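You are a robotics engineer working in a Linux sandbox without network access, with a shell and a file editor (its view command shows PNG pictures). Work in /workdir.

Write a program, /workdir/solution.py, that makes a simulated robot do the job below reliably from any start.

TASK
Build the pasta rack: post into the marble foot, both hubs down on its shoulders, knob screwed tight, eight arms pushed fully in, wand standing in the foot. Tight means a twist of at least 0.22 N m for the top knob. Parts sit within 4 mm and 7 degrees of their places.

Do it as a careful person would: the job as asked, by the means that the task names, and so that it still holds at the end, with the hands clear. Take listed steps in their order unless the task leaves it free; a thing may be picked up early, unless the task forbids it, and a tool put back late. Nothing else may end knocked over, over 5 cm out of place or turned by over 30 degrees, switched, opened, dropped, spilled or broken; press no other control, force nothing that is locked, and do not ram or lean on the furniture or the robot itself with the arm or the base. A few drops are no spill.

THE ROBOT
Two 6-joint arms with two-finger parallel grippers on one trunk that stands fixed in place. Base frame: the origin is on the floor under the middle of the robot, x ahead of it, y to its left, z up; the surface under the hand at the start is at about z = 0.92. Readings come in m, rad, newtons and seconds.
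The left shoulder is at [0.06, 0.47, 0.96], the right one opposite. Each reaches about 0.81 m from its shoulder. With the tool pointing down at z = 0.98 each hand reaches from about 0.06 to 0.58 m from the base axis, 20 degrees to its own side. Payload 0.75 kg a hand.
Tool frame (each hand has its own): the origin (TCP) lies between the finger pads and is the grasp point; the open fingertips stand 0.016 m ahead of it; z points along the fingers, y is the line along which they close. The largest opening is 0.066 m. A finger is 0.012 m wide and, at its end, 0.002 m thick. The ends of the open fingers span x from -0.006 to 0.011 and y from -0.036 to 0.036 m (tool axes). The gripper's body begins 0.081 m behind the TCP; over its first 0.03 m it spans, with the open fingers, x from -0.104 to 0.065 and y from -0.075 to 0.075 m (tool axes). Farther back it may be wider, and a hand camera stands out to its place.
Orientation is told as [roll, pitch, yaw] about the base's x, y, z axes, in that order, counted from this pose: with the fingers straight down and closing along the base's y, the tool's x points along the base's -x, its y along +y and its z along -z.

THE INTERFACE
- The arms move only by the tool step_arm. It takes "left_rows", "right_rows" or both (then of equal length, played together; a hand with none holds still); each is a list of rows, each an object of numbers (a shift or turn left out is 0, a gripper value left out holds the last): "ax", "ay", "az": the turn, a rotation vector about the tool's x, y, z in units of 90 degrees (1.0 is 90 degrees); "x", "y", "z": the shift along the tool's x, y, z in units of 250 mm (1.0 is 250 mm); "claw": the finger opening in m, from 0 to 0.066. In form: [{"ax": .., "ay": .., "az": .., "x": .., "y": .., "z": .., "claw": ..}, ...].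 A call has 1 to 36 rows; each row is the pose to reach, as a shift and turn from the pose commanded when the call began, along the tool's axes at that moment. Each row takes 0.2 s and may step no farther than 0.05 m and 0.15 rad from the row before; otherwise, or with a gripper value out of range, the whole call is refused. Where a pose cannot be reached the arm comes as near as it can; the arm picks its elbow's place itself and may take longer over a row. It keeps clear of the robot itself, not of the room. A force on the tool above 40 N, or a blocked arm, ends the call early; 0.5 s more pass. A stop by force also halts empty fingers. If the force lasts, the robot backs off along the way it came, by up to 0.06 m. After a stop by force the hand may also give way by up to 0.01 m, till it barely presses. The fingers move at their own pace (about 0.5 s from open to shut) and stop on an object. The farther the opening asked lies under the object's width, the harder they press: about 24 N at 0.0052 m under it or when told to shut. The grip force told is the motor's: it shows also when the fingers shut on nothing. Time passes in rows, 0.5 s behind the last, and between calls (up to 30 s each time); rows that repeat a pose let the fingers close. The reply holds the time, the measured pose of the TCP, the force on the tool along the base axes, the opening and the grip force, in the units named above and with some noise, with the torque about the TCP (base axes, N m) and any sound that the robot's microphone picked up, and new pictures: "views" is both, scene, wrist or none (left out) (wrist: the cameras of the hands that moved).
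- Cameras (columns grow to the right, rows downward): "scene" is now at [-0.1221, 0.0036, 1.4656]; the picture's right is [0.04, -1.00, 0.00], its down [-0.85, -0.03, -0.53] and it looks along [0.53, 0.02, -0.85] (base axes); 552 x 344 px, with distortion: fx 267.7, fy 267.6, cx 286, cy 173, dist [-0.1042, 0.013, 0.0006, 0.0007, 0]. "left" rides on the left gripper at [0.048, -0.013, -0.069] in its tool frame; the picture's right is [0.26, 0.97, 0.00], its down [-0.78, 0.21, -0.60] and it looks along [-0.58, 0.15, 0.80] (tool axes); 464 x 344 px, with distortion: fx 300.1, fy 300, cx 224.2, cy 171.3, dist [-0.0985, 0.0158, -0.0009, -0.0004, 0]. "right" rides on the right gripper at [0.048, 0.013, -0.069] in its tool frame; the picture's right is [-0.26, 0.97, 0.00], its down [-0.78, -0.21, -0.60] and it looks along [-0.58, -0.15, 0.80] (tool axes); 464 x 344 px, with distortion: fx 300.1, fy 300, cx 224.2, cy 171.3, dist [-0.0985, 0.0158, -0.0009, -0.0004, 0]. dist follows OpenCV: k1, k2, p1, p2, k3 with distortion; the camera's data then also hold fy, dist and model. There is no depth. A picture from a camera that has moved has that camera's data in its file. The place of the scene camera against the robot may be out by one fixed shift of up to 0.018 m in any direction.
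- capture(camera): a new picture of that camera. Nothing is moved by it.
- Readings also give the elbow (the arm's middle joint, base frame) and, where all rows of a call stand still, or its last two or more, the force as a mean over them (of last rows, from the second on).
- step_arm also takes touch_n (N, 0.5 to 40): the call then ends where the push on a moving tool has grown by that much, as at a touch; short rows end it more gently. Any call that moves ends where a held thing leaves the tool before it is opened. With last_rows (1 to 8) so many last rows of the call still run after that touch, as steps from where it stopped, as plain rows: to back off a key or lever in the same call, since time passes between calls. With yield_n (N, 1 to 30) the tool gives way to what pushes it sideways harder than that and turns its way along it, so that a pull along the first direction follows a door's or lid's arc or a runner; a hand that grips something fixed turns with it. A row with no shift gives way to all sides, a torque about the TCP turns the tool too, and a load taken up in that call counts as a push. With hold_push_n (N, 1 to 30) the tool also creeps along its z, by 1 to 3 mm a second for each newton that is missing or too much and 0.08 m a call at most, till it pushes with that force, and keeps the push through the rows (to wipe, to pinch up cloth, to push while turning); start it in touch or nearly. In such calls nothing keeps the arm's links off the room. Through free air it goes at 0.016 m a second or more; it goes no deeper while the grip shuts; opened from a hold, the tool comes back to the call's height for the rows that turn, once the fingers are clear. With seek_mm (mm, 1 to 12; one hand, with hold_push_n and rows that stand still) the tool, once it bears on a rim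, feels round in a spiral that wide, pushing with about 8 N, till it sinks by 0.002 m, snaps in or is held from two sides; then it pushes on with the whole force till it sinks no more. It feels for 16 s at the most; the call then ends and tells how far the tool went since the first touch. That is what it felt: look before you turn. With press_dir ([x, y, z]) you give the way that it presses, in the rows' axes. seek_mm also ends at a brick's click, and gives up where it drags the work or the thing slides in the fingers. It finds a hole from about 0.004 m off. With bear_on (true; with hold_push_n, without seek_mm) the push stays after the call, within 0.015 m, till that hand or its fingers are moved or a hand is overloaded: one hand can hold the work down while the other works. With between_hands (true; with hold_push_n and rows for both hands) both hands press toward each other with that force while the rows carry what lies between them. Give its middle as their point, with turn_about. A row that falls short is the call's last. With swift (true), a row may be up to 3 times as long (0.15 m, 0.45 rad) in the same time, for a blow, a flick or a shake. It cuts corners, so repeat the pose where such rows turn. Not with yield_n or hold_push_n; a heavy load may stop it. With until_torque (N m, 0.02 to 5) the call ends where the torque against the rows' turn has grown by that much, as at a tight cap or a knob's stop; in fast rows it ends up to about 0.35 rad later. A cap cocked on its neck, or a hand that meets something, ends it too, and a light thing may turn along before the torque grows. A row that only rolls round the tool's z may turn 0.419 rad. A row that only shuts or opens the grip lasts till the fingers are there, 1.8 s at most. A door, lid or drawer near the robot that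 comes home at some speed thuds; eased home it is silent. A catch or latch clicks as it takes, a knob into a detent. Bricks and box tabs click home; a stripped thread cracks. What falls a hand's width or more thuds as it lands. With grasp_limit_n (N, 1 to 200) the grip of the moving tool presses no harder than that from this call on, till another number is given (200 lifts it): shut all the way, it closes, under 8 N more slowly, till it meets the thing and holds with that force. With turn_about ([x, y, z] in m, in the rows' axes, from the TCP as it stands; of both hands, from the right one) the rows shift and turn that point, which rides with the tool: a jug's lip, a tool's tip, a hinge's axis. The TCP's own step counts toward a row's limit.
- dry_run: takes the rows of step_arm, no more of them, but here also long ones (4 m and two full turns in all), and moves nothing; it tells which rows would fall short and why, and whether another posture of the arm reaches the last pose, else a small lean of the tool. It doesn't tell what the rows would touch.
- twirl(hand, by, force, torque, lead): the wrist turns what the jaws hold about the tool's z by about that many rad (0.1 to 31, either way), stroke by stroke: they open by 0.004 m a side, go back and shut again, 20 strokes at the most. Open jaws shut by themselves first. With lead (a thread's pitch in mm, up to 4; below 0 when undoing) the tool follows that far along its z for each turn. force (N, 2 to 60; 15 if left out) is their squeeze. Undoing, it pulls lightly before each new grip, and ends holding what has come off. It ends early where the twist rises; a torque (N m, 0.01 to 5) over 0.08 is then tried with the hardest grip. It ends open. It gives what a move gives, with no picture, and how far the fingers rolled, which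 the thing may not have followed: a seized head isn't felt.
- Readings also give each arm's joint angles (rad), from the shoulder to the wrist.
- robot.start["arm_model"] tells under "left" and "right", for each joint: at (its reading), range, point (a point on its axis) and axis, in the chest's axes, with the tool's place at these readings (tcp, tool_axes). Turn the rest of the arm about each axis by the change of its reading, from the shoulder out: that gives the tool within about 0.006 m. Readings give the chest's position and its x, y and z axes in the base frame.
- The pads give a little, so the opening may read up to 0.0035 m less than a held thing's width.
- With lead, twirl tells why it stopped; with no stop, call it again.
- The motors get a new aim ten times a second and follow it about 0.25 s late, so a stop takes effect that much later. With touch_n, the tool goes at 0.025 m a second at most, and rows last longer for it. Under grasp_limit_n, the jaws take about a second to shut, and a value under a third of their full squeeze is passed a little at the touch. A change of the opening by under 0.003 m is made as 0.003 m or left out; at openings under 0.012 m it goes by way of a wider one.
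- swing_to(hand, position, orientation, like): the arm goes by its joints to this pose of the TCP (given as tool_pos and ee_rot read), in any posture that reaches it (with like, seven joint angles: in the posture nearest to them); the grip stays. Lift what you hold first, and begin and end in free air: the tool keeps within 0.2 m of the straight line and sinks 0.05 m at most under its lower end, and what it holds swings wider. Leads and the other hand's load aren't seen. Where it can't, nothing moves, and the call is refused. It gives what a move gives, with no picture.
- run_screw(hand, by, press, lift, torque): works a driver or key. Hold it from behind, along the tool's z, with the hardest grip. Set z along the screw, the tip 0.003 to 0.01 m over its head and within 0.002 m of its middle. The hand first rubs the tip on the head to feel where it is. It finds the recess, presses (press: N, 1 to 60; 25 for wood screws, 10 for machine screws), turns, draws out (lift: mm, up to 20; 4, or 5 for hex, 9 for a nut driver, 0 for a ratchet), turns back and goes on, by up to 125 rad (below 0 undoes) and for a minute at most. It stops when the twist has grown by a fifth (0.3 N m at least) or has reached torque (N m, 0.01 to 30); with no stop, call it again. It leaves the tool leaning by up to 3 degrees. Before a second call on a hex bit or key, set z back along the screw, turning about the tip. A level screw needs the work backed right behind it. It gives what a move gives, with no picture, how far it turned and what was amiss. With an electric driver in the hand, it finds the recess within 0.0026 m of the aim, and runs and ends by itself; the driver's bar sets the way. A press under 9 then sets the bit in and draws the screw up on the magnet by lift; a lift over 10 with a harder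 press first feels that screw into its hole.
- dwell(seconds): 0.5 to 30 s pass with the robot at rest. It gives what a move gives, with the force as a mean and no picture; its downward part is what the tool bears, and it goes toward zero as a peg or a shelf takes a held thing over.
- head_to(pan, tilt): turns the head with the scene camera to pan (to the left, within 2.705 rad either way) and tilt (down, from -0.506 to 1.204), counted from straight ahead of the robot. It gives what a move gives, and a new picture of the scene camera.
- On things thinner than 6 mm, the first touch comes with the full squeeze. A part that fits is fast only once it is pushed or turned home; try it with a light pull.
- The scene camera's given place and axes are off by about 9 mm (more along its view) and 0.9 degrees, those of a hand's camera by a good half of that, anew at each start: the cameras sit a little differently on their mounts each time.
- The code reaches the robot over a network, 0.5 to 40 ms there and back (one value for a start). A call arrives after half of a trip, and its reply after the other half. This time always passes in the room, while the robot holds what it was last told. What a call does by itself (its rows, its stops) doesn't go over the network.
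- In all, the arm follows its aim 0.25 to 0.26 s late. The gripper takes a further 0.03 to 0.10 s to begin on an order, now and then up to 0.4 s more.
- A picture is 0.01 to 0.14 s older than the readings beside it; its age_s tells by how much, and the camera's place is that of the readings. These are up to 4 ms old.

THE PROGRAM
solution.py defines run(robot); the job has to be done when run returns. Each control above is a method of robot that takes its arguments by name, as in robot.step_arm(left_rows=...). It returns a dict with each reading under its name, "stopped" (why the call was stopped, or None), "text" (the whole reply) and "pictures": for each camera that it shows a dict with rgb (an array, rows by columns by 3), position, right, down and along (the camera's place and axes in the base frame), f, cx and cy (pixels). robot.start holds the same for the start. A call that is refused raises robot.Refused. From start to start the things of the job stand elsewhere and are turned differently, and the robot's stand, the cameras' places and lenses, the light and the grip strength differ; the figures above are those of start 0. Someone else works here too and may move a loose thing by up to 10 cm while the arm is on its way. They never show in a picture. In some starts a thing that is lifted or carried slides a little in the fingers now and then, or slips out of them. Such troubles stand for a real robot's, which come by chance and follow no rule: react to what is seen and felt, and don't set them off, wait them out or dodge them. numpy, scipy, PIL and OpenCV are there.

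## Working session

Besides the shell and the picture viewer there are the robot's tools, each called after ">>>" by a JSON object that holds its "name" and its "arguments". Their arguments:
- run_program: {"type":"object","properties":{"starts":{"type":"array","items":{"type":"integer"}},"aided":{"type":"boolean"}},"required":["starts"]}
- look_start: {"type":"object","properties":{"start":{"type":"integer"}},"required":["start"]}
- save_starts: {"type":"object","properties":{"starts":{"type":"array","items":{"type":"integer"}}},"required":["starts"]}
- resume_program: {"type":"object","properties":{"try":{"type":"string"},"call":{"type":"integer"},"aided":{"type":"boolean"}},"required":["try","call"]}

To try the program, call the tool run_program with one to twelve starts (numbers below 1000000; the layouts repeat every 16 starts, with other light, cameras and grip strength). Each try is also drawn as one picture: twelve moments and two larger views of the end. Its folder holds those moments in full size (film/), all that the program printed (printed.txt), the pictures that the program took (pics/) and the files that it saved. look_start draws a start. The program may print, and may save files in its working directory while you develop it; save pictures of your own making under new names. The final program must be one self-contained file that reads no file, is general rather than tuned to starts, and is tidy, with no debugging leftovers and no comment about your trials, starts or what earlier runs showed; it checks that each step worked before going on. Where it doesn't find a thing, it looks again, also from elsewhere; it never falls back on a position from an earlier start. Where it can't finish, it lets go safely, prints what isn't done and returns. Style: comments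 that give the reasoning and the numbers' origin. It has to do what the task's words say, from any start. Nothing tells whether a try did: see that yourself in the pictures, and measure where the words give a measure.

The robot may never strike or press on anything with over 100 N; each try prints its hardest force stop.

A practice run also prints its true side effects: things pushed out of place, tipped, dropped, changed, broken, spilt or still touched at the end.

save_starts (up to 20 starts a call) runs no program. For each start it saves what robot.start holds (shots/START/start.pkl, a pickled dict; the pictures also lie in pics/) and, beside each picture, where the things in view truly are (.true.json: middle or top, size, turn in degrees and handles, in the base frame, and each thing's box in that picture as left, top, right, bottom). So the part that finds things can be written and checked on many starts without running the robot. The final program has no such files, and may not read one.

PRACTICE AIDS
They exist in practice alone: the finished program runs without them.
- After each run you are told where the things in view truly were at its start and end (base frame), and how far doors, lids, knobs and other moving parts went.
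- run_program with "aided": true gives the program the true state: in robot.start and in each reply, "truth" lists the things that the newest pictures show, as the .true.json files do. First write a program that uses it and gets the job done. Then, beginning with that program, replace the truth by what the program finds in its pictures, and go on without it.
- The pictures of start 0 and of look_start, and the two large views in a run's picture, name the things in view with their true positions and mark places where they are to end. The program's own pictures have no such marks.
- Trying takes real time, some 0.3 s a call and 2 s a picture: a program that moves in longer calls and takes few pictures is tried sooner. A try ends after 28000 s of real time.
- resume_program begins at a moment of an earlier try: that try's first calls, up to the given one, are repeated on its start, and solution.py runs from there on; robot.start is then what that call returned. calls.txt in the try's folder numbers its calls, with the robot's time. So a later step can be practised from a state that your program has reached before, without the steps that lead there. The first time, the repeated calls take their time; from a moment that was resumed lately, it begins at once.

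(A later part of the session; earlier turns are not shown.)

```bash
cd /workdir && wc -l src/*.py && cat build.py && cat src/l_job.py
```

```text
   109 src/a_math.py
   175 src/b_shapes.py
   193 src/c_belief.py
   132 src/d_space.py
   125 src/e_motion.py
   351 src/f_vision.py
   139 src/g_finding.py
   139 src/h_parts.py
   406 src/i_hands.py
   128 src/j_fitting.py
    99 src/k_screwing.py
   261 src/l_job.py
  2257 total
"""python3 build.py [dev_main]  -> solution.py (dev: imports the library, runs tmp/<dev_main>.py)"""
import sys,glob
src='\n\n'.join(open(f).read().rstrip('\n')+'\n' for f in sorted(glob.glob('/workdir/src/*.py')))
open('/workdir/tmp/lib.py','w').write(src)
if len(sys.argv)>1:
    if sys.argv[1]=='final': open('/workdir/solution.py','w').write(src)
    else: open('/workdir/solution.py','w').write(src+'\n\n'+open('/workdir/tmp/dev.py').read()+'\n\n'+open(f'/workdir/tmp/{sys.argv[1]}.py').read())
# ---------------------------------------------------------------------------------------------
# The job. What is to do next is read off the parts' state, so a setback only undoes its own step.
# ---------------------------------------------------------------------------------------------

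class Job:
    TRIES = 10      # for each step
    # A rod is led straight by fingers that close round it to 13 mm; the farther out, the better.
    COMB = grips(13, 32, [((0, 0, z), 5, slanted(a), (0, 1, 0), (55 - z) / 60) for z in (5, 30, 55) for a in range(-135, 136, 15)])

    def __init__(self, robot):
        self.hands = Hands(robot)
        self.kit, self.eyes, self.motion, self.arms = self.hands.kit, self.hands.eyes, self.hands.motion, self.hands.arms
        self.calibrated, self.failures = set(), Counter()
        # A ValueError comes of numbers that make no sense, such as a pose out of reach.
        self.troubles = (Stuck, robot.Refused, ValueError)

    def todo(self):
        """The parts that aren't home yet, each with its seat, in the task's order."""
        kit = self.kit
        # The rods lie on the right, and a hand has to get at them from above: so the ones nearest
        # to the rack are taken first, and the holes on that side are filled last. A rod that has
        # fallen may lie across others and goes before them, unless it gives trouble.
        holes = [hole for hole in kit.holes if not any(rod.seat is hole for rod in kit.rods)]
        if kit.dark.seat:
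            holes.sort(key=lambda hole: -(hole.parent.pose() @ hole.local)[:3, 2] @ (0.7, 0.7, 0))
        rods = sorted((rod for rod in kit.rods if not rod.home),
                      key=lambda rod: (not rod.seat, rod.parent not in self.arms, self.failures[rod] // 3, rod.parent is kit.rest))
        pairs = [(part, kit.seats[part]) for part in (kit.post, kit.pale, kit.dark, kit.knob)]
        pairs += [(rod, rod.seat or holes.pop(0)) for rod in rods] + [(kit.wand, kit.seats[kit.wand])]
        return [(part, seat) for part, seat in pairs if not part.home]

    def build(self):
        setbacks = Counter()
        while max(setbacks.values(), default=0) < self.TRIES:
            step, part = len(self.todo()), None
            self.hands.whim = min(0.15 * setbacks[step], 0.5)
            try:
                self.loosen_up()
                if setbacks[step] == self.TRIES // 2:
                    self.unload()       # a new grip changes every posture that follows
                self.get_ready()
                if not step:
                    return self.inspect()
                part, seat = self.todo()[0]
                self.fit(part, seat)
            except self.troubles as trouble:
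                print(f'Setback: {trouble}.')
                setbacks[step] += 1
                self.failures[part] += 1
                if isinstance(trouble, Lost):
                    self.doubt(trouble.thing)

    # ----- getting ready, from any state that a setback may have left -----

    def loosen_up(self):
        """Notice what has slipped out, and take the fingers off what they aren't to hold."""
        hands = self.hands
        hands.kept_free = []
        for arm in self.arms:
            for part in hands.held(arm):
                if not hands.holds(arm):
                    part.drop()
            if not hands.held(arm):
                self.motion.fingers(arm, max(arm.claw, arm.opening))
                hands.back_off(arm, 0.012)

    def unload(self):
        for part in self.kit.parts:
            if part.parent in self.arms:
                self.hands.put_down(part)

    def get_ready(self):
        hands = self.hands
        if not self.eyes.head.known:
            # Pan 0 and tilt 0.72 show all of the table that the arms reach.
            self.motion.take(hands.robot.head_to(pan=0.0, tilt=0.72))
            self.eyes.place_head(self.motion.reply['pictures']['scene'])
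        for arm in self.arms:
            if arm not in self.calibrated:
                self.search([self.kit.foot])
                self.calibrate(arm)
        hands.headroom = 0.042      # the loose parts are up to 38 mm high
        self.search(self.kit.parts)

    def doubt(self, thing):
        """A thing wasn't seen. One that is held or belongs to the rack has only shifted; another is searched for."""
        if thing.parent in self.arms or thing.seat or (thing is self.kit.foot and self.kit.post.seat):
            for member in thing.joined():
                member.loosen(3)
        else:
            thing.sought = True

    def search(self, needed):
        """Find those of these parts that are missing, first with the head's camera, then with the hands'."""
        if not any(part.missing for part in needed):
            return
        self.go_home()
        strays = [part for part in needed if part.sought and part.known and part.grips]
        glimpsed = self.scan(self.eyes.capture(self.eyes.head), strays)
        # From that far it can't be told how a fallen part lies, only where the hands should look.
        for part in strays:
            part.sought = True
        views = self.hand_views([part.centre() for part in strays] * 2)
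        while any(part.missing for part in needed) and (view := next(views, None)):
            self.scan(view, needed)
        for part in strays:
            part.sought &= not (part.seat or part in glimpsed)
        if any(part.missing for part in needed):
            raise Stuck('not found: ' + ', '.join(part.name for part in needed if part.missing))

    def scan(self, view, fallen):
        """Search one view for all that is sought. Gives what was found."""
        found = []
        for part in self.kit.parts:
            if part.sought and find(self.eyes, view, part, part in fallen):
                found.append(part)
                for rod in self.kit.rods[::-1]:
                    if rod.parent is part:
                        self.eyes.measure(view, rod)
        return found

    def hand_views(self, first):
        """Views from above of these points, and then of all the table."""
        hands = self.hands
        grid = [(x, way * y, TABLE) for x, y in ((0.35, 0.1), (0.5, 0.1), (0.35, 0.35), (0.52, 0.35), (0.35, 0.55)) for way in (1, -1)]
        for point in np.array(first + grid):
            arm = self.arm_at(point)
            postures = self.high_viewpoints(arm, point)
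            if len(postures) and not hands.held(arm):
                steepness = -(arm.pose(postures) @ arm.lens())[:, 2, 2]
                hands.go(arm, postures[(steepness + 0.1 * hands.random.normal(size=len(postures))).argmax()], WIDE_OPEN)
                yield self.eyes.capture(arm)

    def arm_at(self, point):
        return self.arms[int(point[1] < 0)]

    def high_viewpoints(self, arm, point):
        """An arm that isn't calibrated yet may be 30 mm off, so these keep well clear."""
        postures = self.hands.viewpoints(arm, point, (0.26, 0.32), 200)
        return postures[self.hands.space(arm, WIDE_OPEN).gaps(postures) > 0.035] if len(postures) else postures

    def calibrate(self, arm):
        """Learn an arm's errors by looking at the foot, and at parts on its own side, in five
        unlike postures. If the foot isn't met, a wrong fit has come before: all is taken back."""
        hands, foot = self.hands, self.kit.foot
        near = sorted((part for part in self.kit.parts if not part.missing and part.stuff),
                      key=lambda part: norm(part.centre() - arm.shoulder[:3, 3]))
        take_back, past = self.eyes.remember(), [arm.q]
        for target in (foot, foot, near[min(2, len(near) - 1)], foot, near[0]):
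            postures = self.high_viewpoints(arm, target.centre())
            if not len(postures):
                continue
            unlike = np.argsort(np.min([abs(postures - q) @ SWEEP for q in past], 0))
            hands.go(arm, postures[unlike[int(0.7 * len(unlike)) * (len(past) > 1)]], WIDE_OPEN)
            past.append(arm.q)
            if not self.eyes.look(arm, [target], 0) and target is foot:
                take_back()
                raise Lost(foot)
        hands.go(arm, HOME, shoo=False)
        self.calibrated.add(arm)

    # ----- the steps -----

    def fit(self, part, seat):
        if part.seat is None:
            fitting = Fitting(self.hands, part, seat, self.hands.fetch(part, seat))
            fitting.stage()
            fitting.insert(seat.gates)
        if not self.sits(part):
            self.push_again(part)
            if not self.sits(part):
                raise Stuck(f'the {part.name} stands proud of its seat')
        if part is self.kit.knob:
            self.tighten()
        part.home = True

    def tighten(self):
        kit = self.kit
        twist = Screwing(self.hands).tighten()
        # The twist turns post and hubs as far as their square holes let them, and maybe the foot.
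        for turned in (kit.foot, kit.post, kit.pale, kit.dark):
            turned.loosen(3)
        kit.knob.lodge(kit.knob.seat, -THREAD * MM, 2 * MM)
        if not self.sits(kit.knob, -THREAD * MM):
            raise Stuck('the knob is firm, but not down on the hub')
        print(f'The knob held against {twist:.2f} N m.')

    def push_again(self, part):
        """Grip a part that stands proud of its seat, and push it on."""
        seat, choice = part.seat, max(self.hands.picks(part, level=False), key=lambda choice: choice.score, default=None)
        if not choice:
            raise Stuck(f'neither hand can get at the {part.name}')
        self.hands.take(part, choice)
        fitting = Fitting(self.hands, part, seat, choice._replace(tool=choice.arm.pose()))
        fitting.insert([gate for gate in seat.gates if gate < fitting.height() + 3 * MM])

    def sits(self, part, height=0.0):
        """Look whether a part is down to this height in its seat, well within the task's 4 mm and 7 degrees."""
        seat, arm = part.seat, self.arm_at(part.centre())
        for eye, where, doubt in ((arm, part.offset()[2], 2 * MM), (self.hands.other(arm), seat.gates[0] / 2, seat.gates[0] / 2)):
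            part.lodge(seat, where, doubt)
            if part in self.hands.watch(eye, part, seat.parent, part.centre(), 0.7 * MM):
                return part.offset()[2] < height + 2.5 * MM and norm(part.offset()[3:5]) < 6 * DEG
        part.lodge(seat, height, 2 * MM)
        part.sought = True
        raise Stuck(f'the {part.name} is not in its seat')

    def inspect(self):
        """Each push has jolted the rods that were in before, so see that all are still in place.

        A rod has 3.3 degrees of play in its hole. It hangs down by that, which puts its middle
        3.4 mm low; to stay within the task's 4 mm, it must not point sideways as well."""
        for rod in sorted(self.kit.rods, key=lambda rod: wrap(heading(rod.pose()[:3, 2]) - np.pi)):
            for _ in range(3):
                if not self.sits(rod):
                    raise Stuck(f'the {rod.name} has come out a little')
                rod.home = True
                if abs(rod.offset()[1]) < 1.4 * MM:
                    break
                self.straighten(rod)

    def straighten(self, rod):
        """A rod swings sideways at the lightest touch, so the rack and the other rods feel nothing of this."""
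        def straight():
            return twisted(rod.parent.pose() @ rod.seat.local, rod.offset() * [1, 0, 1, 0, 1, 0])
        hands, choices = self.hands, []
        for arm in self.arms:
            space = hands.space(arm, self.COMB.opening, (), touched=[rod], alone=True)
            choices += hands.choices(arm, self.COMB, straight() @ self.COMB.poses, lambda T: [(T @ BACK, space), (T, space)]).values()
        if not choices:
            return
        choice = max(choices, key=lambda choice: choice.score)
        arm = choice.arm
        hands.approach(rod, choice)
        arm.claw = arm.opening = self.COMB.opening
        goal = straight() @ self.COMB.poses[choice.grip]
        self.motion.glide(arm, goal, 0.006, hold=1)
        self.motion.settle(arm, goal)
        for width in (0.022, 0.017, self.COMB.width):
            self.motion.fingers(arm, width, 2)
        hands.let_go(arm)

    def go_home(self):
        for arm in self.arms:
            self.hands.go(arm, HOME, None if self.hands.held(arm) else WIDE_OPEN)

    def finish(self):
        """Put down what is still held, get the hands clear, and tell what isn't done."""
        for step in (self.loosen_up, self.unload, self.go_home):
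            try:
                step()
            except self.troubles as trouble:
                print(f'Setback: {trouble}.')
        for part, _ in self.todo():
            print(f'Not done: the {part.name}.')


def run(robot):
    job = Job(robot)
    job.build()
    job.finish()
```

```bash
cd /workdir && cat src/i_hands.py src/j_fitting.py
```

```text
# ---------------------------------------------------------------------------------------------
# Handling: going places, watching, picking up, handing over and putting in.
# ---------------------------------------------------------------------------------------------

Choice = namedtuple('Choice', 'score arm grips grip tool q placed', defaults=[None])
HOME = np.array([-0.1, -0.6, 1.75, 0.0, 1.7, 0.0])      # folded over the arm's own side of the table
BACK = pose((0, 0, -0.05))      # from where the fingers go in, and to where they draw back
LIFT = 0.065 * UP
HAND_OVER_COST, PUT_DOWN_COST = 0.7, 2.0      # against scores of 1 (barely) to 3 (with ease)


class Lost(Stuck):
    def __init__(self, thing):
        super().__init__(f'the {thing.name} is not where it was')
        self.thing = thing


class Hands:
    def __init__(self, robot):
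        self.robot, self.random, self.belief = robot, np.random.default_rng(0), Belief()
        self.arms = [Arm(self.belief, 'left'), Arm(self.belief, 'right')]
        self.motion = Motion(robot, self.arms)
        self.kit = Kit(self.belief)
        self.things = self.kit.parts
        self.eyes = Eyes(robot, self.belief, self.arms, self.things, self.random)
        self.headroom = 0.09        # kept free over the whole table, for what isn't known of it
        self.kept_free = []         # boxes that one arm is about to pass through while the other watches
        self.whim = 0.0             # chance in the choice of grips, so that a new try isn't the same

    def other(self, arm):
        return self.arms[arm is self.arms[0]]

    def held(self, arm):
        return [thing for thing in self.things if thing.parent is arm]

    # ----- going places -----

    def space(self, arm, width=None, loads=None, touched=(), without=(), alone=False, high=False):
        """What is in an arm's way. Alone: as if the other arm had made room; high: with headroom."""
        mate = self.other(arm)
        obstacles = [boxes_of(WORKTOP, pose(high * self.headroom * UP)), boxes_of(ROOM, np.eye(4)), *self.kept_free]
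        if not any(thing.pose()[0, 3] > 0.5 and thing.parent is None for thing in touched):
            obstacles.append(boxes_of(BACK_ROW, np.eye(4)))
        obstacles += [boxes_of(thing.shape, thing.pose()) for thing in self.things
                      if thing.known and thing not in (*touched, *without) and thing.parent not in (arm, alone and mate)]
        obstacles.append(boxes_of(PLINTH, mate.shoulder) if alone else arm_boxes(mate, mate.q, mate.width))
        if loads is None:
            loads = [(thing.shape, thing.local()) for thing in self.held(arm)]
        return Space(arm, obstacles, arm.width if width is None else width, loads,
                     [boxes_of(thing.shape, thing.pose()) for thing in touched])

    def make_room(self, arm, postures, width=None, loads=None):
        """Send the other arm home if it is near any of these postures."""
        near, free = (self.space(arm, width, loads, alone=alone) for alone in (False, True))
        mate = self.other(arm)
        near.obstacles = arm_boxes(mate, mate.q, mate.width)
        if (near.gaps(postures) < np.clip(free.gaps(postures), 0.025, 0.03)).any():
            self.go(mate, HOME, shoo=False)

    def go(self, arm, q, width=None, shoo=True):
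        """Go to a posture by a free way; the fingers take their new width on it."""
        self.back_off(arm, 0.5 * MM)
        widest = max(arm.width, width or 0)
        ends = np.array([arm.q, q])
        high = (self.space(arm, widest, high=True).gaps(ends) >= np.minimum(self.space(arm, widest).gaps(ends), 3 * MM)).all()
        for margin in (0.022, 0.012, 0.006):
            way = self.space(arm, widest, high=high and margin > 0.02).route(arm.q, q, margin, self.random)
            if way:
                arm.claw = width or arm.claw
                return self.motion.travel(arm, way)
            if shoo:
                self.go(self.other(arm), HOME, shoo=False)
        raise Stuck(f'no free way for the {arm.name} arm')

    def back_off(self, arm, room):
        """If the hand has less room than this, go 50 mm the straight way that frees it best."""
        space, tool = self.space(arm), arm.pose()
        if space.gaps(arm.q)[0] < room:
            ways = np.vstack([-tool[:3, 2], UP, unit(self.random.normal(size=(40, 3)))])
            q = arm.solve_near(shifted(tool, ways[:, None] * np.linspace(0.01, 0.05, 5)[:, None]), arm.q)
            reached = np.isfinite(q).all((1, 2))
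            if reached.any():
                gaps = space.gaps(q[reached].reshape(-1, 6)).reshape(-1, 5)
                merit = np.minimum(gaps, 5 * MM).sum(1) + 0.3 * gaps[:, -1] - 0.02 * ways[reached] @ tool[:3, 2]
                self.motion.follow(arm, q[reached][merit.argmax()], learn=0)

    def rate(self, arm, stations):
        """Score tool poses. Each station is (its n tool poses, the space there); the arm has to go
        through all in one posture. Gives the indices that work, their first postures and scores."""
        q = arm.solve(stations[0][0]).reshape(-1, 6)
        index = np.arange(len(q)) // 2
        first, ease = q, arm.ease(q)
        passed = []
        for tools, _ in stations:
            keep = ease > 0.02
            index, first, passed = index[keep], first[keep], [p[keep] for p in passed]
            q = arm.solve_near(tools[index], q[keep])
            ease, passed = np.minimum(ease[keep], arm.ease(q)), passed + [q]
        gap = np.where(ease > 0.02, FAR, -1.0)
        for q, (_, space) in zip(passed, stations):
            if (gap > 0).any():
                gap[gap > 0] = np.minimum(gap[gap > 0], space.gaps(q[gap > 0], fine=3))
        keep = gap > 3 * MM
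        score = np.sqrt(np.minimum(gap[keep] / 0.02, 1)) * 1.5 + np.sqrt(np.minimum(ease[keep] / 0.35, 1)) * 1.5
        score += self.whim * self.random.normal(size=len(score))
        return index[keep], first[keep], score - 0.15 * abs(first[keep] - arm.q) @ SWEEP

    def choices(self, arm, grips_, tools, stations):
        """The best choice for each grip, of tool poses (likenesses x grips)."""
        tools = tools.reshape(-1, 4, 4)
        index, q, score = self.rate(arm, stations(tools))
        grip = index % len(grips_.poses)
        best = {}
        for k in np.argsort(score):
            best[grip[k]] = Choice(score[k] - grips_.costs[grip[k]], arm, grips_, grip[k], tools[index[k]], q[k])
        return best

    def picks(self, part, level=True):
        """The best choice of each arm for each grip. Pads that don't come level tilt what lies on something."""
        picks = []
        for arm, grips_ in product(self.arms, part.grips):
            tools = part.pose() @ part.alike[:, None] @ grips_.poses
            tools[(abs(tools[..., 2, 1]) > 0.1) & level, :3, 3] = np.nan
            space = self.space(arm, grips_.opening, (), touched=[part], alone=True)
            picks += self.choices(arm, grips_, tools, lambda T: [
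                (T @ BACK @ BACK, space), (T @ BACK, space), (T @ pose((0, 0, -0.02)), space), (T, space),
                (shifted(T, LIFT), space)]).values()
        return picks

    def seat_choices(self, arm, part, seat, grips_):
        goal = seat.parent.pose() @ seat.local
        out = goal[:3, 2] * (seat.gates[0] + 0.02)
        space = self.space(arm, grips_.opening, (), without=[part], alone=True)
        choices = self.choices(arm, grips_, goal @ part.alike[:, None] @ grips_.poses, lambda T: [
            (shifted(T, out), space), (shifted(T, out / 2), space), (T, space), (T @ BACK, space)])
        # The nearer the grip is to the end that goes in, the less a small turn in the fingers matters.
        return {k: choice._replace(score=choice.score - 6 * norm(carry(inverse(choice.tool) @ goal, seat.mouth)))
                for k, choice in choices.items()}

    # ----- watching -----

    def watch(self, arm, thing, other, point, enough):
        """Look with a free hand from the most telling sides, till the thing's place against the
        other is known well enough at this point, or can't be known better. Gives those that were seen."""
        things, seen, latest = [thing, other], set(), []
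        for count in range(5):
            rows = self.eyes.doubt_between(thing, other, point)
            if latest == things and self.eyes.doubt(rows) < enough:
                break
            if arm.claw < WIDE_OPEN and self.space(arm, WIDE_OPEN).gaps(arm.q)[0] > 3 * MM:
                self.motion.fingers(arm, WIDE_OPEN, 1)
            for distances in ((0.14, 0.26), (0.2, 0.42)):
                postures = self.viewpoints(arm, point, distances)
                postures = postures[abs(postures - arm.q) @ SWEEP > 0.12 * (count > 0)]
                if len(postures) > 4:
                    break
            camera = self.eyes.camera(arm)
            left = np.array([self.eyes.doubt_after(camera, arm, q, things, rows) for q in postures])
            if not len(left) or (latest == things and left.min() > 0.88 * self.eyes.doubt(rows)):
                break
            costs = np.log(np.maximum(left, 0.7 * enough)) + 0.25 * abs(postures - arm.q) @ SWEEP
            self.go(arm, postures[costs.argmin()], WIDE_OPEN, shoo=not self.held(self.other(arm)))
            latest = self.eyes.look(arm, things, 9 if count and latest != things else 3)
            seen.update(latest)
        return seen

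    def viewpoints(self, arm, point, distances, count=100):
        """Free postures whose camera has the point in the clear part of its picture."""
        n = 3000
        out = unit(self.random.normal(size=(n, 3)) + 0.5 * UP)
        cameras = pose(point + self.random.uniform(*distances, (n, 1)) * out, axes_along(-out, self.random.normal(size=(n, 3))))
        q = arm.solve(cameras @ turn('x', -self.random.uniform(0.05, 0.3, n)) @ inverse(arm.lens())).reshape(-1, 6)
        q = q[arm.ease(q) > 0]
        q = q[np.argsort(abs(q - arm.q) @ SWEEP * self.random.uniform(0, 1, len(q)))][:8 * count]
        return q[self.space(arm, WIDE_OPEN, high=True).gaps(q) > 0.018][:count] if len(q) else q

    def glance(self):
        """Ask the head's camera whether something has been moved. An arm may hide a part from it,
        so only a part that shows elsewhere counts. Nothing else is learnt from so far away."""
        eyes = self.eyes
        view = eyes.capture(eyes.head)
        for part in self.things:
            members = [part] if part.stuff else [other for other in self.things if other.parent is part]
            fits = [eyes.match(view, member, 1)[0] for member in members if part.known and part.parent is None]
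            if any(fits) and np.mean([fit.quality for fit in fits if fit]) < eyes.GOOD:
                take_back, before = eyes.remember(), part.centre()
                if find(eyes, view, part) and 8 * MM < norm(part.centre() - before) < 0.15:
                    raise Stuck(f'the {part.name} has been moved')
                take_back()

    # ----- gripping -----

    def grasp(self, arm, part, choice):
        """Shut the fingers. The pads centre and square the part; the rest of its pose stays."""
        self.motion.fingers(arm, 0.0, 5)
        if abs(arm.width + 1.5 * MM - choice.grips.width) > 3 * MM:
            self.let_go(arm)
            raise Lost(part)
        arm.held_width = arm.width
        nominal = inverse(choice.tool) @ choice.placed
        slip = twist_between(np.eye(4), inverse(arm.pose()) @ part.pose() @ inverse(nominal)) * [1, 0, 1, 0, 1, 0]
        local = twisted(np.eye(4), slip) @ nominal
        part.put(arm, local, spread((0.7, 0.2, 0.7), (0.5, 1.2, 0.5)), spread((1, 0.1, 1), (0.25, 2, 0.25)), inverse(local))
        part.home = False

    def close_in(self, arm, part, choice):
        """From its stand-off, bring the open fingers round a part, as that is seen on the way."""
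        arm.claw = arm.opening = choice.grips.opening
        grip = inverse(choice.placed) @ choice.tool
        snug = choice.grips.opening - choice.grips.width < 4 * MM
        for attempt in range(4):
            # Just short of where the fingertips come level with the part.
            short = pose((0, 0, -self.clearance(part, grip, choice.grips)))
            self.motion.glide(arm, part.pose() @ grip @ short)
            if snug or attempt:
                self.sighted(arm, part)
            self.motion.settle(arm, part.pose() @ grip @ short, 0.4 * MM if snug else 1.2 * MM, tries=7)
            self.motion.glide(arm, part.pose() @ grip, 0.005, hold=1, learn=0)
            if self.motion.miss(arm, part.pose() @ grip) < 3.5 * MM:
                self.motion.settle(arm, part.pose() @ grip, 1.2 * MM, tries=2)
                return self.grasp(arm, part, choice._replace(placed=part.pose(), tool=part.pose() @ grip))
            self.motion.glide(arm, part.pose() @ grip @ short @ pose((0, 0, -0.005)), learn=0)
            part.loosen(2)
        raise Lost(part)

    @staticmethod
    def clearance(part, grip, grips_):
        backs = np.arange(0.01, 0.05, 0.002)
        fingers = hand_boxes(grip @ pose(-backs[:, None] * UP), grips_.width - 4 * MM)[1]
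        return backs[min((gaps_between(fingers, boxes_of(part.shape, np.eye(4))) < 2 * MM).sum(), len(backs) - 1)]

    def sighted(self, arm, part):
        if not self.eyes.look(arm, [part], 9):
            raise Lost(part)

    def approach(self, part, choice):
        """Bring the open hand before a part, and see from there where exactly that is."""
        arm = choice.arm
        self.make_room(arm, np.array([choice.q, self.posture(arm, choice.tool, choice.q)]), WIDE_OPEN)
        postures = np.array([choice.q, self.posture(arm, choice.tool @ BACK, choice.q)])
        self.go(arm, choice.q, WIDE_OPEN if self.space(arm, WIDE_OPEN).gaps(postures).min() > 0.008 else choice.grips.opening)
        self.glance()
        self.motion.glide(arm, choice.tool @ BACK, 0.02)
        self.sighted(arm, part)

    def take(self, part, choice):
        """Grip a part where it is."""
        placed = part.pose()
        self.approach(part, choice)
        self.close_in(choice.arm, part, choice._replace(placed=placed))

    def pick(self, part, choice):
        self.take(part, choice)
        self.motion.glide(choice.arm, shifted(choice.arm.pose(), LIFT))
        self.check_held(choice.arm, part)

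    def holds(self, arm):
        """Whether the fingers are still as far apart as the part kept them."""
        if arm.aim is None:
            self.motion.fingers(arm, arm.claw)      # a stop may have halted them
        return arm.width > arm.held_width - 3 * MM

    def check_held(self, arm, part):
        if not self.holds(arm):
            raise Stuck(f'the {part.name} has slipped out of the fingers')

    def offers(self, part, local, holding, wishes):
        """The ways in which the other hand gets past the one that holds the part at local with one
        of these grips: (the wish, the taker's pose in the giver's frame, its merit)."""
        offers = []
        giver = joined([boxes for T, width in ((np.eye(4), holding.width), (np.eye(4), holding.opening), (BACK, holding.opening))
                        for boxes in hand_boxes(T, width)])
        for wish in wishes:
            tools = local @ part.alike @ wish.grips.poses[wish.grip]
            gap = np.full(len(tools), FAR)
            for T, width in ((np.eye(4), wish.grips.width), (np.eye(4), wish.grips.opening), (BACK, wish.grips.opening)):
                if (gap > 0).any():
                    gap[gap > 0] = np.minimum(gap[gap > 0], gaps_between(joined(hand_boxes(tools[gap > 0] @ T, width)), giver))
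            offers += [(wish, T, wish.score + np.sqrt(min(g / 0.012, 1)) - 1) for T, g in zip(tools, gap) if g > 3 * MM]
        return offers

    def meeting(self, part, wishes):
        """Postures for both arms in which the other takes the part with one of the wished grips."""
        giver, taker, local = part.parent, self.other(part.parent), part.local()
        offers = self.offers(part, local, self.actual_grip(part), wishes)
        if not offers:
            return None
        n = 40000
        merit, relative = np.array([o[2] for o in offers]), np.array([o[1] for o in offers])
        odds = np.exp(3 * (merit - merit.max()))
        which = self.random.choice(len(offers), n, p=odds / odds.sum())
        # Over the table, so that what slips there doesn't fall off it.
        gives = pose(self.random.uniform((0.28, -0.25, 1.0), (0.45, 0.25, 1.2), (n, 3)), Rotation.random(n, self.random).as_matrix())
        takes = gives @ relative[which]
        keep = (gives[:, 1, 2] * giver.side > 0) & (takes[:, 1, 2] * taker.side > 0)
        gives, takes, which = gives[keep], takes[keep], which[keep]
        keep = (giver.ease(giver.solve(gives)).max(1) > 0.15) & (taker.ease(taker.solve(takes)).max(1) > 0.15)
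        gives, takes, which = gives[keep][:500], takes[keep][:500], which[keep][:500]
        giving, taking = self.space(giver, alone=True), self.space(taker, WIDE_OPEN, (), alone=True)
        first = self.rate(giver, [(gives, giving), (gives @ BACK, giving)])
        second = self.rate(taker, [(takes @ BACK, taking), (takes, taking)])
        i, j = np.nonzero(first[0][:, None] == second[0])
        scores = first[2][i] + second[2][j] + merit[which[first[0][i]]]
        for k in np.argsort(-scores)[:30]:
            index, q_give, q_take = first[0][i[k]], first[1][i[k]], second[1][j[k]]
            q_at = taker.solve_near(takes[index], q_take)
            frames = taker.frames(np.array([q_take, q_at]))
            links_ = joined([boxes_of(UPPER_ARM, frames[1]), boxes_of(FOREARM, frames[2])])
            if gaps_between(links_, arm_boxes(giver, q_give, giver.width)).min() > 0.03:
                return q_give, offers[which[index]][0]._replace(tool=takes[index], q=q_take, placed=gives[index] @ local)
        return None

    def hand_over(self, part, q_give, choice):
        giver, taker = part.parent, choice.arm
        grip = inverse(choice.placed) @ choice.tool
        self.make_room(giver, q_give)
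        self.go(giver, q_give)
        self.check_held(giver, part)
        part.loosen(1)
        self.eyes.look(giver, [part], 9)
        self.go(taker, self.posture(taker, part.pose() @ grip @ BACK, choice.q), choice.grips.opening, shoo=False)
        self.sighted(taker, part)
        self.close_in(taker, part, choice)
        self.let_go(giver)
        self.check_held(taker, part)

    def posture(self, arm, tool, like):
        q = arm.solve_near(tool, like)
        if np.isnan(q).any():
            raise Stuck(f'out of the {arm.name} arm\'s reach')
        return q

    def let_go(self, arm):
        self.motion.fingers(arm, arm.opening)
        self.motion.glide(arm, arm.pose() @ BACK, 0.008)

    def actual_grip(self, part):
        arm = part.parent
        return Grips(inverse(part.local())[None], np.zeros(1), arm.width, arm.opening)

    def best_pick(self, part, places):
        """The pick that does best together with what follows it: seating, a hand-over or a new pick."""
        def value(pick):
            return pick.score + max(c.score - PUT_DOWN_COST * (c.arm is not pick.arm or c.grips is not pick.grips or c.grip != pick.grip)
                                    for c in places)
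        picks = self.picks(part) or self.picks(part, level=False)
        best = max(picks, key=value, default=None)
        worth = value(best) if best else -np.inf
        for pick in sorted(picks, key=lambda c: -c.score)[:12]:
            wishes = [c for c in places if c.arm is not pick.arm and pick.score + c.score - HAND_OVER_COST > worth][:20]
            for _, _, merit in self.offers(part, inverse(pick.grips.poses[pick.grip]), pick.grips, wishes):
                if pick.score + merit - HAND_OVER_COST > worth:
                    best, worth = pick, pick.score + merit - HAND_OVER_COST
        return best, worth

    def put_down(self, part, places=()):
        """Lay a part down; if it is still to go to one of these places, where it is best picked for that."""
        arm, local, n = part.parent, part.local(), 300
        spots = pose(self.random.uniform((0.3, -0.5, 0), (0.48, 0.5, 0), (n, 3))) @ turn('z', self.random.uniform(0, 2 * np.pi, n))
        options = []
        # A perch is the best place, and on its side the worst, for there a part may roll.
        for worth, (support, lying) in zip((0.3, 0, -0.7), [self.kit.perches(part)] + [(None, spots @ T) for T in part.restings]):
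            others = [boxes_of(t.shape, t.pose()) for t in self.things if t.known and t not in (part, support)]
            lying = lying[gaps_between(boxes_of(part.shape, lying), joined(others)) > 0.015]
            lying = (lying[:, None] @ part.alike).reshape(-1, 4, 4)
            lying = self.random.permutation(lying)[:1000]
            tools, space = lying @ inverse(local), self.space(arm, arm.opening, (), alone=True)
            index, q, score = self.rate(arm, [(shifted(tools, LIFT), space), (tools, space), (tools @ BACK, space)])
            for k in np.argsort(-score)[:40:8]:
                take_back = self.eyes.remember()
                part.lay(lying[index[k]], 1)
                options.append((score[k] + worth + (self.best_pick(part, places)[1] if places else 0), lying[index[k]], q[k]))
                take_back()
        if not options:
            raise Stuck(f'no place to put the {part.name} down')
        _, T, q = max(options, key=lambda option: option[0])
        self.make_room(arm, np.array([q, self.posture(arm, T @ inverse(local), q)]))
        self.go(arm, q)
        self.check_held(arm, part)
        self.motion.glide(arm, shifted(T @ inverse(part.local()), 8 * MM * UP), hold=1)
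        self.motion.glide(arm, shifted(T @ inverse(part.local()), -1.5 * MM * UP), 0.003, hold=1, learn=0)
        part.lay(T, 2)
        self.let_go(arm)

    def fetch(self, part, seat):
        """Get the part into a hand that can put it in its seat. Gives the choice for that."""
        places = sorted((c for arm in self.arms for g in part.grips for c in self.seat_choices(arm, part, seat, g).values()),
                        key=lambda c: -c.score)
        if not places:
            raise Stuck(f'neither hand reaches the seat of the {part.name}')
        for changes in range(4):
            if part.parent not in self.arms:
                choice, _ = self.best_pick(part, places)
                if not choice:
                    raise Stuck(f'neither hand can take the {part.name}')
                self.pick(part, choice)
            own = self.seat_choices(part.parent, part, seat, self.actual_grip(part)).get(0)
            least = own.score + HAND_OVER_COST + 0.3 + changes if own else -np.inf
            meeting = self.meeting(part, [c for c in places if c.arm is not part.parent and c.score > least][:30])
            if meeting:
                self.hand_over(part, *meeting)
            elif own:
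                return own
            else:
                self.put_down(part, places)
        raise Stuck(f'no grip to put the {part.name} in with')
# ---------------------------------------------------------------------------------------------
# Putting a held part in its seat.
# ---------------------------------------------------------------------------------------------

class Fitting:
    def __init__(self, hands, part, seat, choice):
        self.hands, self.motion, self.part, self.seat, self.choice = hands, hands.motion, part, seat, choice
        self.arm, self.eye = choice.arm, hands.other(choice.arm)
        # Which way round it goes in.
        self.like = part.alike[norm(twist_between(self.base() @ part.alike, choice.tool @ part.local())[:, 3:]).argmin()]

    def base(self):
        return self.seat.parent.pose() @ self.seat.local

    def tool(self, height):
        """The tool's pose with the part this far out of its seat."""
        return self.base() @ pose(height * UP) @ self.like @ inverse(self.part.local())

    def error(self):
        """The part's pose against its seat, as a twist about the end that goes in first."""
        mouth = pose(self.seat.mouth)
        return twist_between(self.base() @ mouth, self.part.pose() @ inverse(self.like) @ mouth)

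    def height(self):
        return self.error()[2]

    def tip(self):
        return carry(self.part.local() @ inverse(self.like), self.seat.mouth)

    def insert(self, gates):
        """Take the part through these of its seat's gates, push it home and let go."""
        try:
            for gate in gates:
                self.enter(gate)
            if not gates:
                self.watch(0.65 * MM)
            self.push_home()
        except Stuck:
            # If it has slipped out here, it may well have dropped in: the next look will tell.
            if self.hands.holds(self.arm):
                self.motion.glide(self.arm, self.tool(self.seat.gates[0] + 0.02), 0.005, learn=0)
                raise
        self.part.lodge(self.seat, 0, 2 * MM)
        self.hands.let_go(self.arm)
        self.hands.kept_free = []

    def stage(self):
        """Bring the part before its seat, and keep the rest of its way free of the other arm."""
        hands, arm, part = self.hands, self.arm, self.part
        passing = np.array([self.choice.q] + [hands.posture(arm, self.choice.tool @ T, self.choice.q) for T in (np.eye(4), BACK)])
        hands.make_room(arm, passing)
        hands.go(arm, self.choice.q)
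        hands.check_held(arm, part)
        hands.glance()
        hands.kept_free = [arm_boxes(arm, q, arm.opening) for q in passing] + [boxes_of(part.shape, self.base())]
        part.loosen(3)      # it may have slid in the fingers on the way
        self.watch(0.9 * MM)

    def watch(self, enough):
        things, point = (self.part, self.seat.parent), carry(self.base(), self.seat.mouth + self.height() * UP)
        seen = self.hands.watch(self.eye, *things, point, enough)
        self.hands.check_held(self.arm, self.part)
        for thing in things:
            if thing not in seen:
                raise Lost(thing)

    def enter(self, gate):
        """Get the part well past the rim of a hole. Where it catches, back off and look anew."""
        inside = max(gate - 8 * MM, 0)
        for _ in range(4):
            if self.height() < gate + 5 * MM or self.creep(gate + 5 * MM, 0.01):
                if norm(self.error()[:2]) > 1.2 * MM:
                    self.line_up(gate + 4 * MM)
                self.watch(0.65 * MM)
                self.line_up(gate + 3 * MM)
                if self.creep(inside, 2.5 * MM) and self.height_in_picture() < gate - 4 * MM:
                    return
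            self.line_up(self.height() + 8 * MM)
            self.part.loosen(1)
            self.seat.parent.loosen(1)
        raise Stuck(f'the {self.part.name} does not go in')

    def line_up(self, height):
        for count in range(8):
            error = self.error()
            if norm(error[:2]) < (0.4 + 0.03 * count) * MM and norm(error[3:]) < 0.8 * DEG and abs(error[2] - height) < 1.5 * MM:
                return
            self.motion.glide(self.arm, self.tool(height), hold=1)

    def creep(self, goal, step):
        """Go down to a height in steps, mending the line on the way. Gives whether it got there."""
        height = self.height()
        while height > goal:
            height = max(height - step, goal)
            for _ in range(3):
                self.motion.glide(self.arm, self.tool(height), 0.004, hold=1, learn=0.3)
                if norm(self.error()[:2]) < 0.9 * MM:
                    break
            # In free air the soft arm trails its aim by under 3 mm.
            if self.height() > height + 4.5 * MM:
                return False
        return True

    def height_in_picture(self):
        """The post leans by 2.5 degrees at a touch, which the arm cannot feel, and stands up again
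        when let go. So a picture has to tell how far in the part is; it is then forgotten."""
        eyes, things = self.hands.eyes, [self.seat.parent, self.part]
        take_back = eyes.remember()
        self.hands.kit.post.loosen(2 * (self.hands.kit.post.seat is not None))
        self.part.loosen(0.5)
        eyes.look(self.eye, things)
        height = self.height()
        take_back()
        return height

    def push_home(self):
        """The arm is a spring of 0.75 N/mm, so aiming past the seat pushes with up to 9 N. At a
        rod, the post's lean takes up 9 mm of that, and the foot would tip at 5 N."""
        self.creep(0, 5 * MM if self.height() < 0.02 else 0.01)
        for past in (4, 8, 12):
            self.motion.glide(self.arm, self.tool(-past * MM), 0.003, hold=1, learn=0)
            height = self.height_in_picture()
            if height < 1.5 * MM:
                break
        if height > 4 * MM:
            raise Stuck(f'the {self.part.name} stops {height / MM:.0f} mm short')
        # Ease off, but not quite: the arm may overshoot by 2 mm and would draw the part out again.
        self.motion.glide(self.arm, self.tool(-2.5 * MM), 0.003, learn=0)
```

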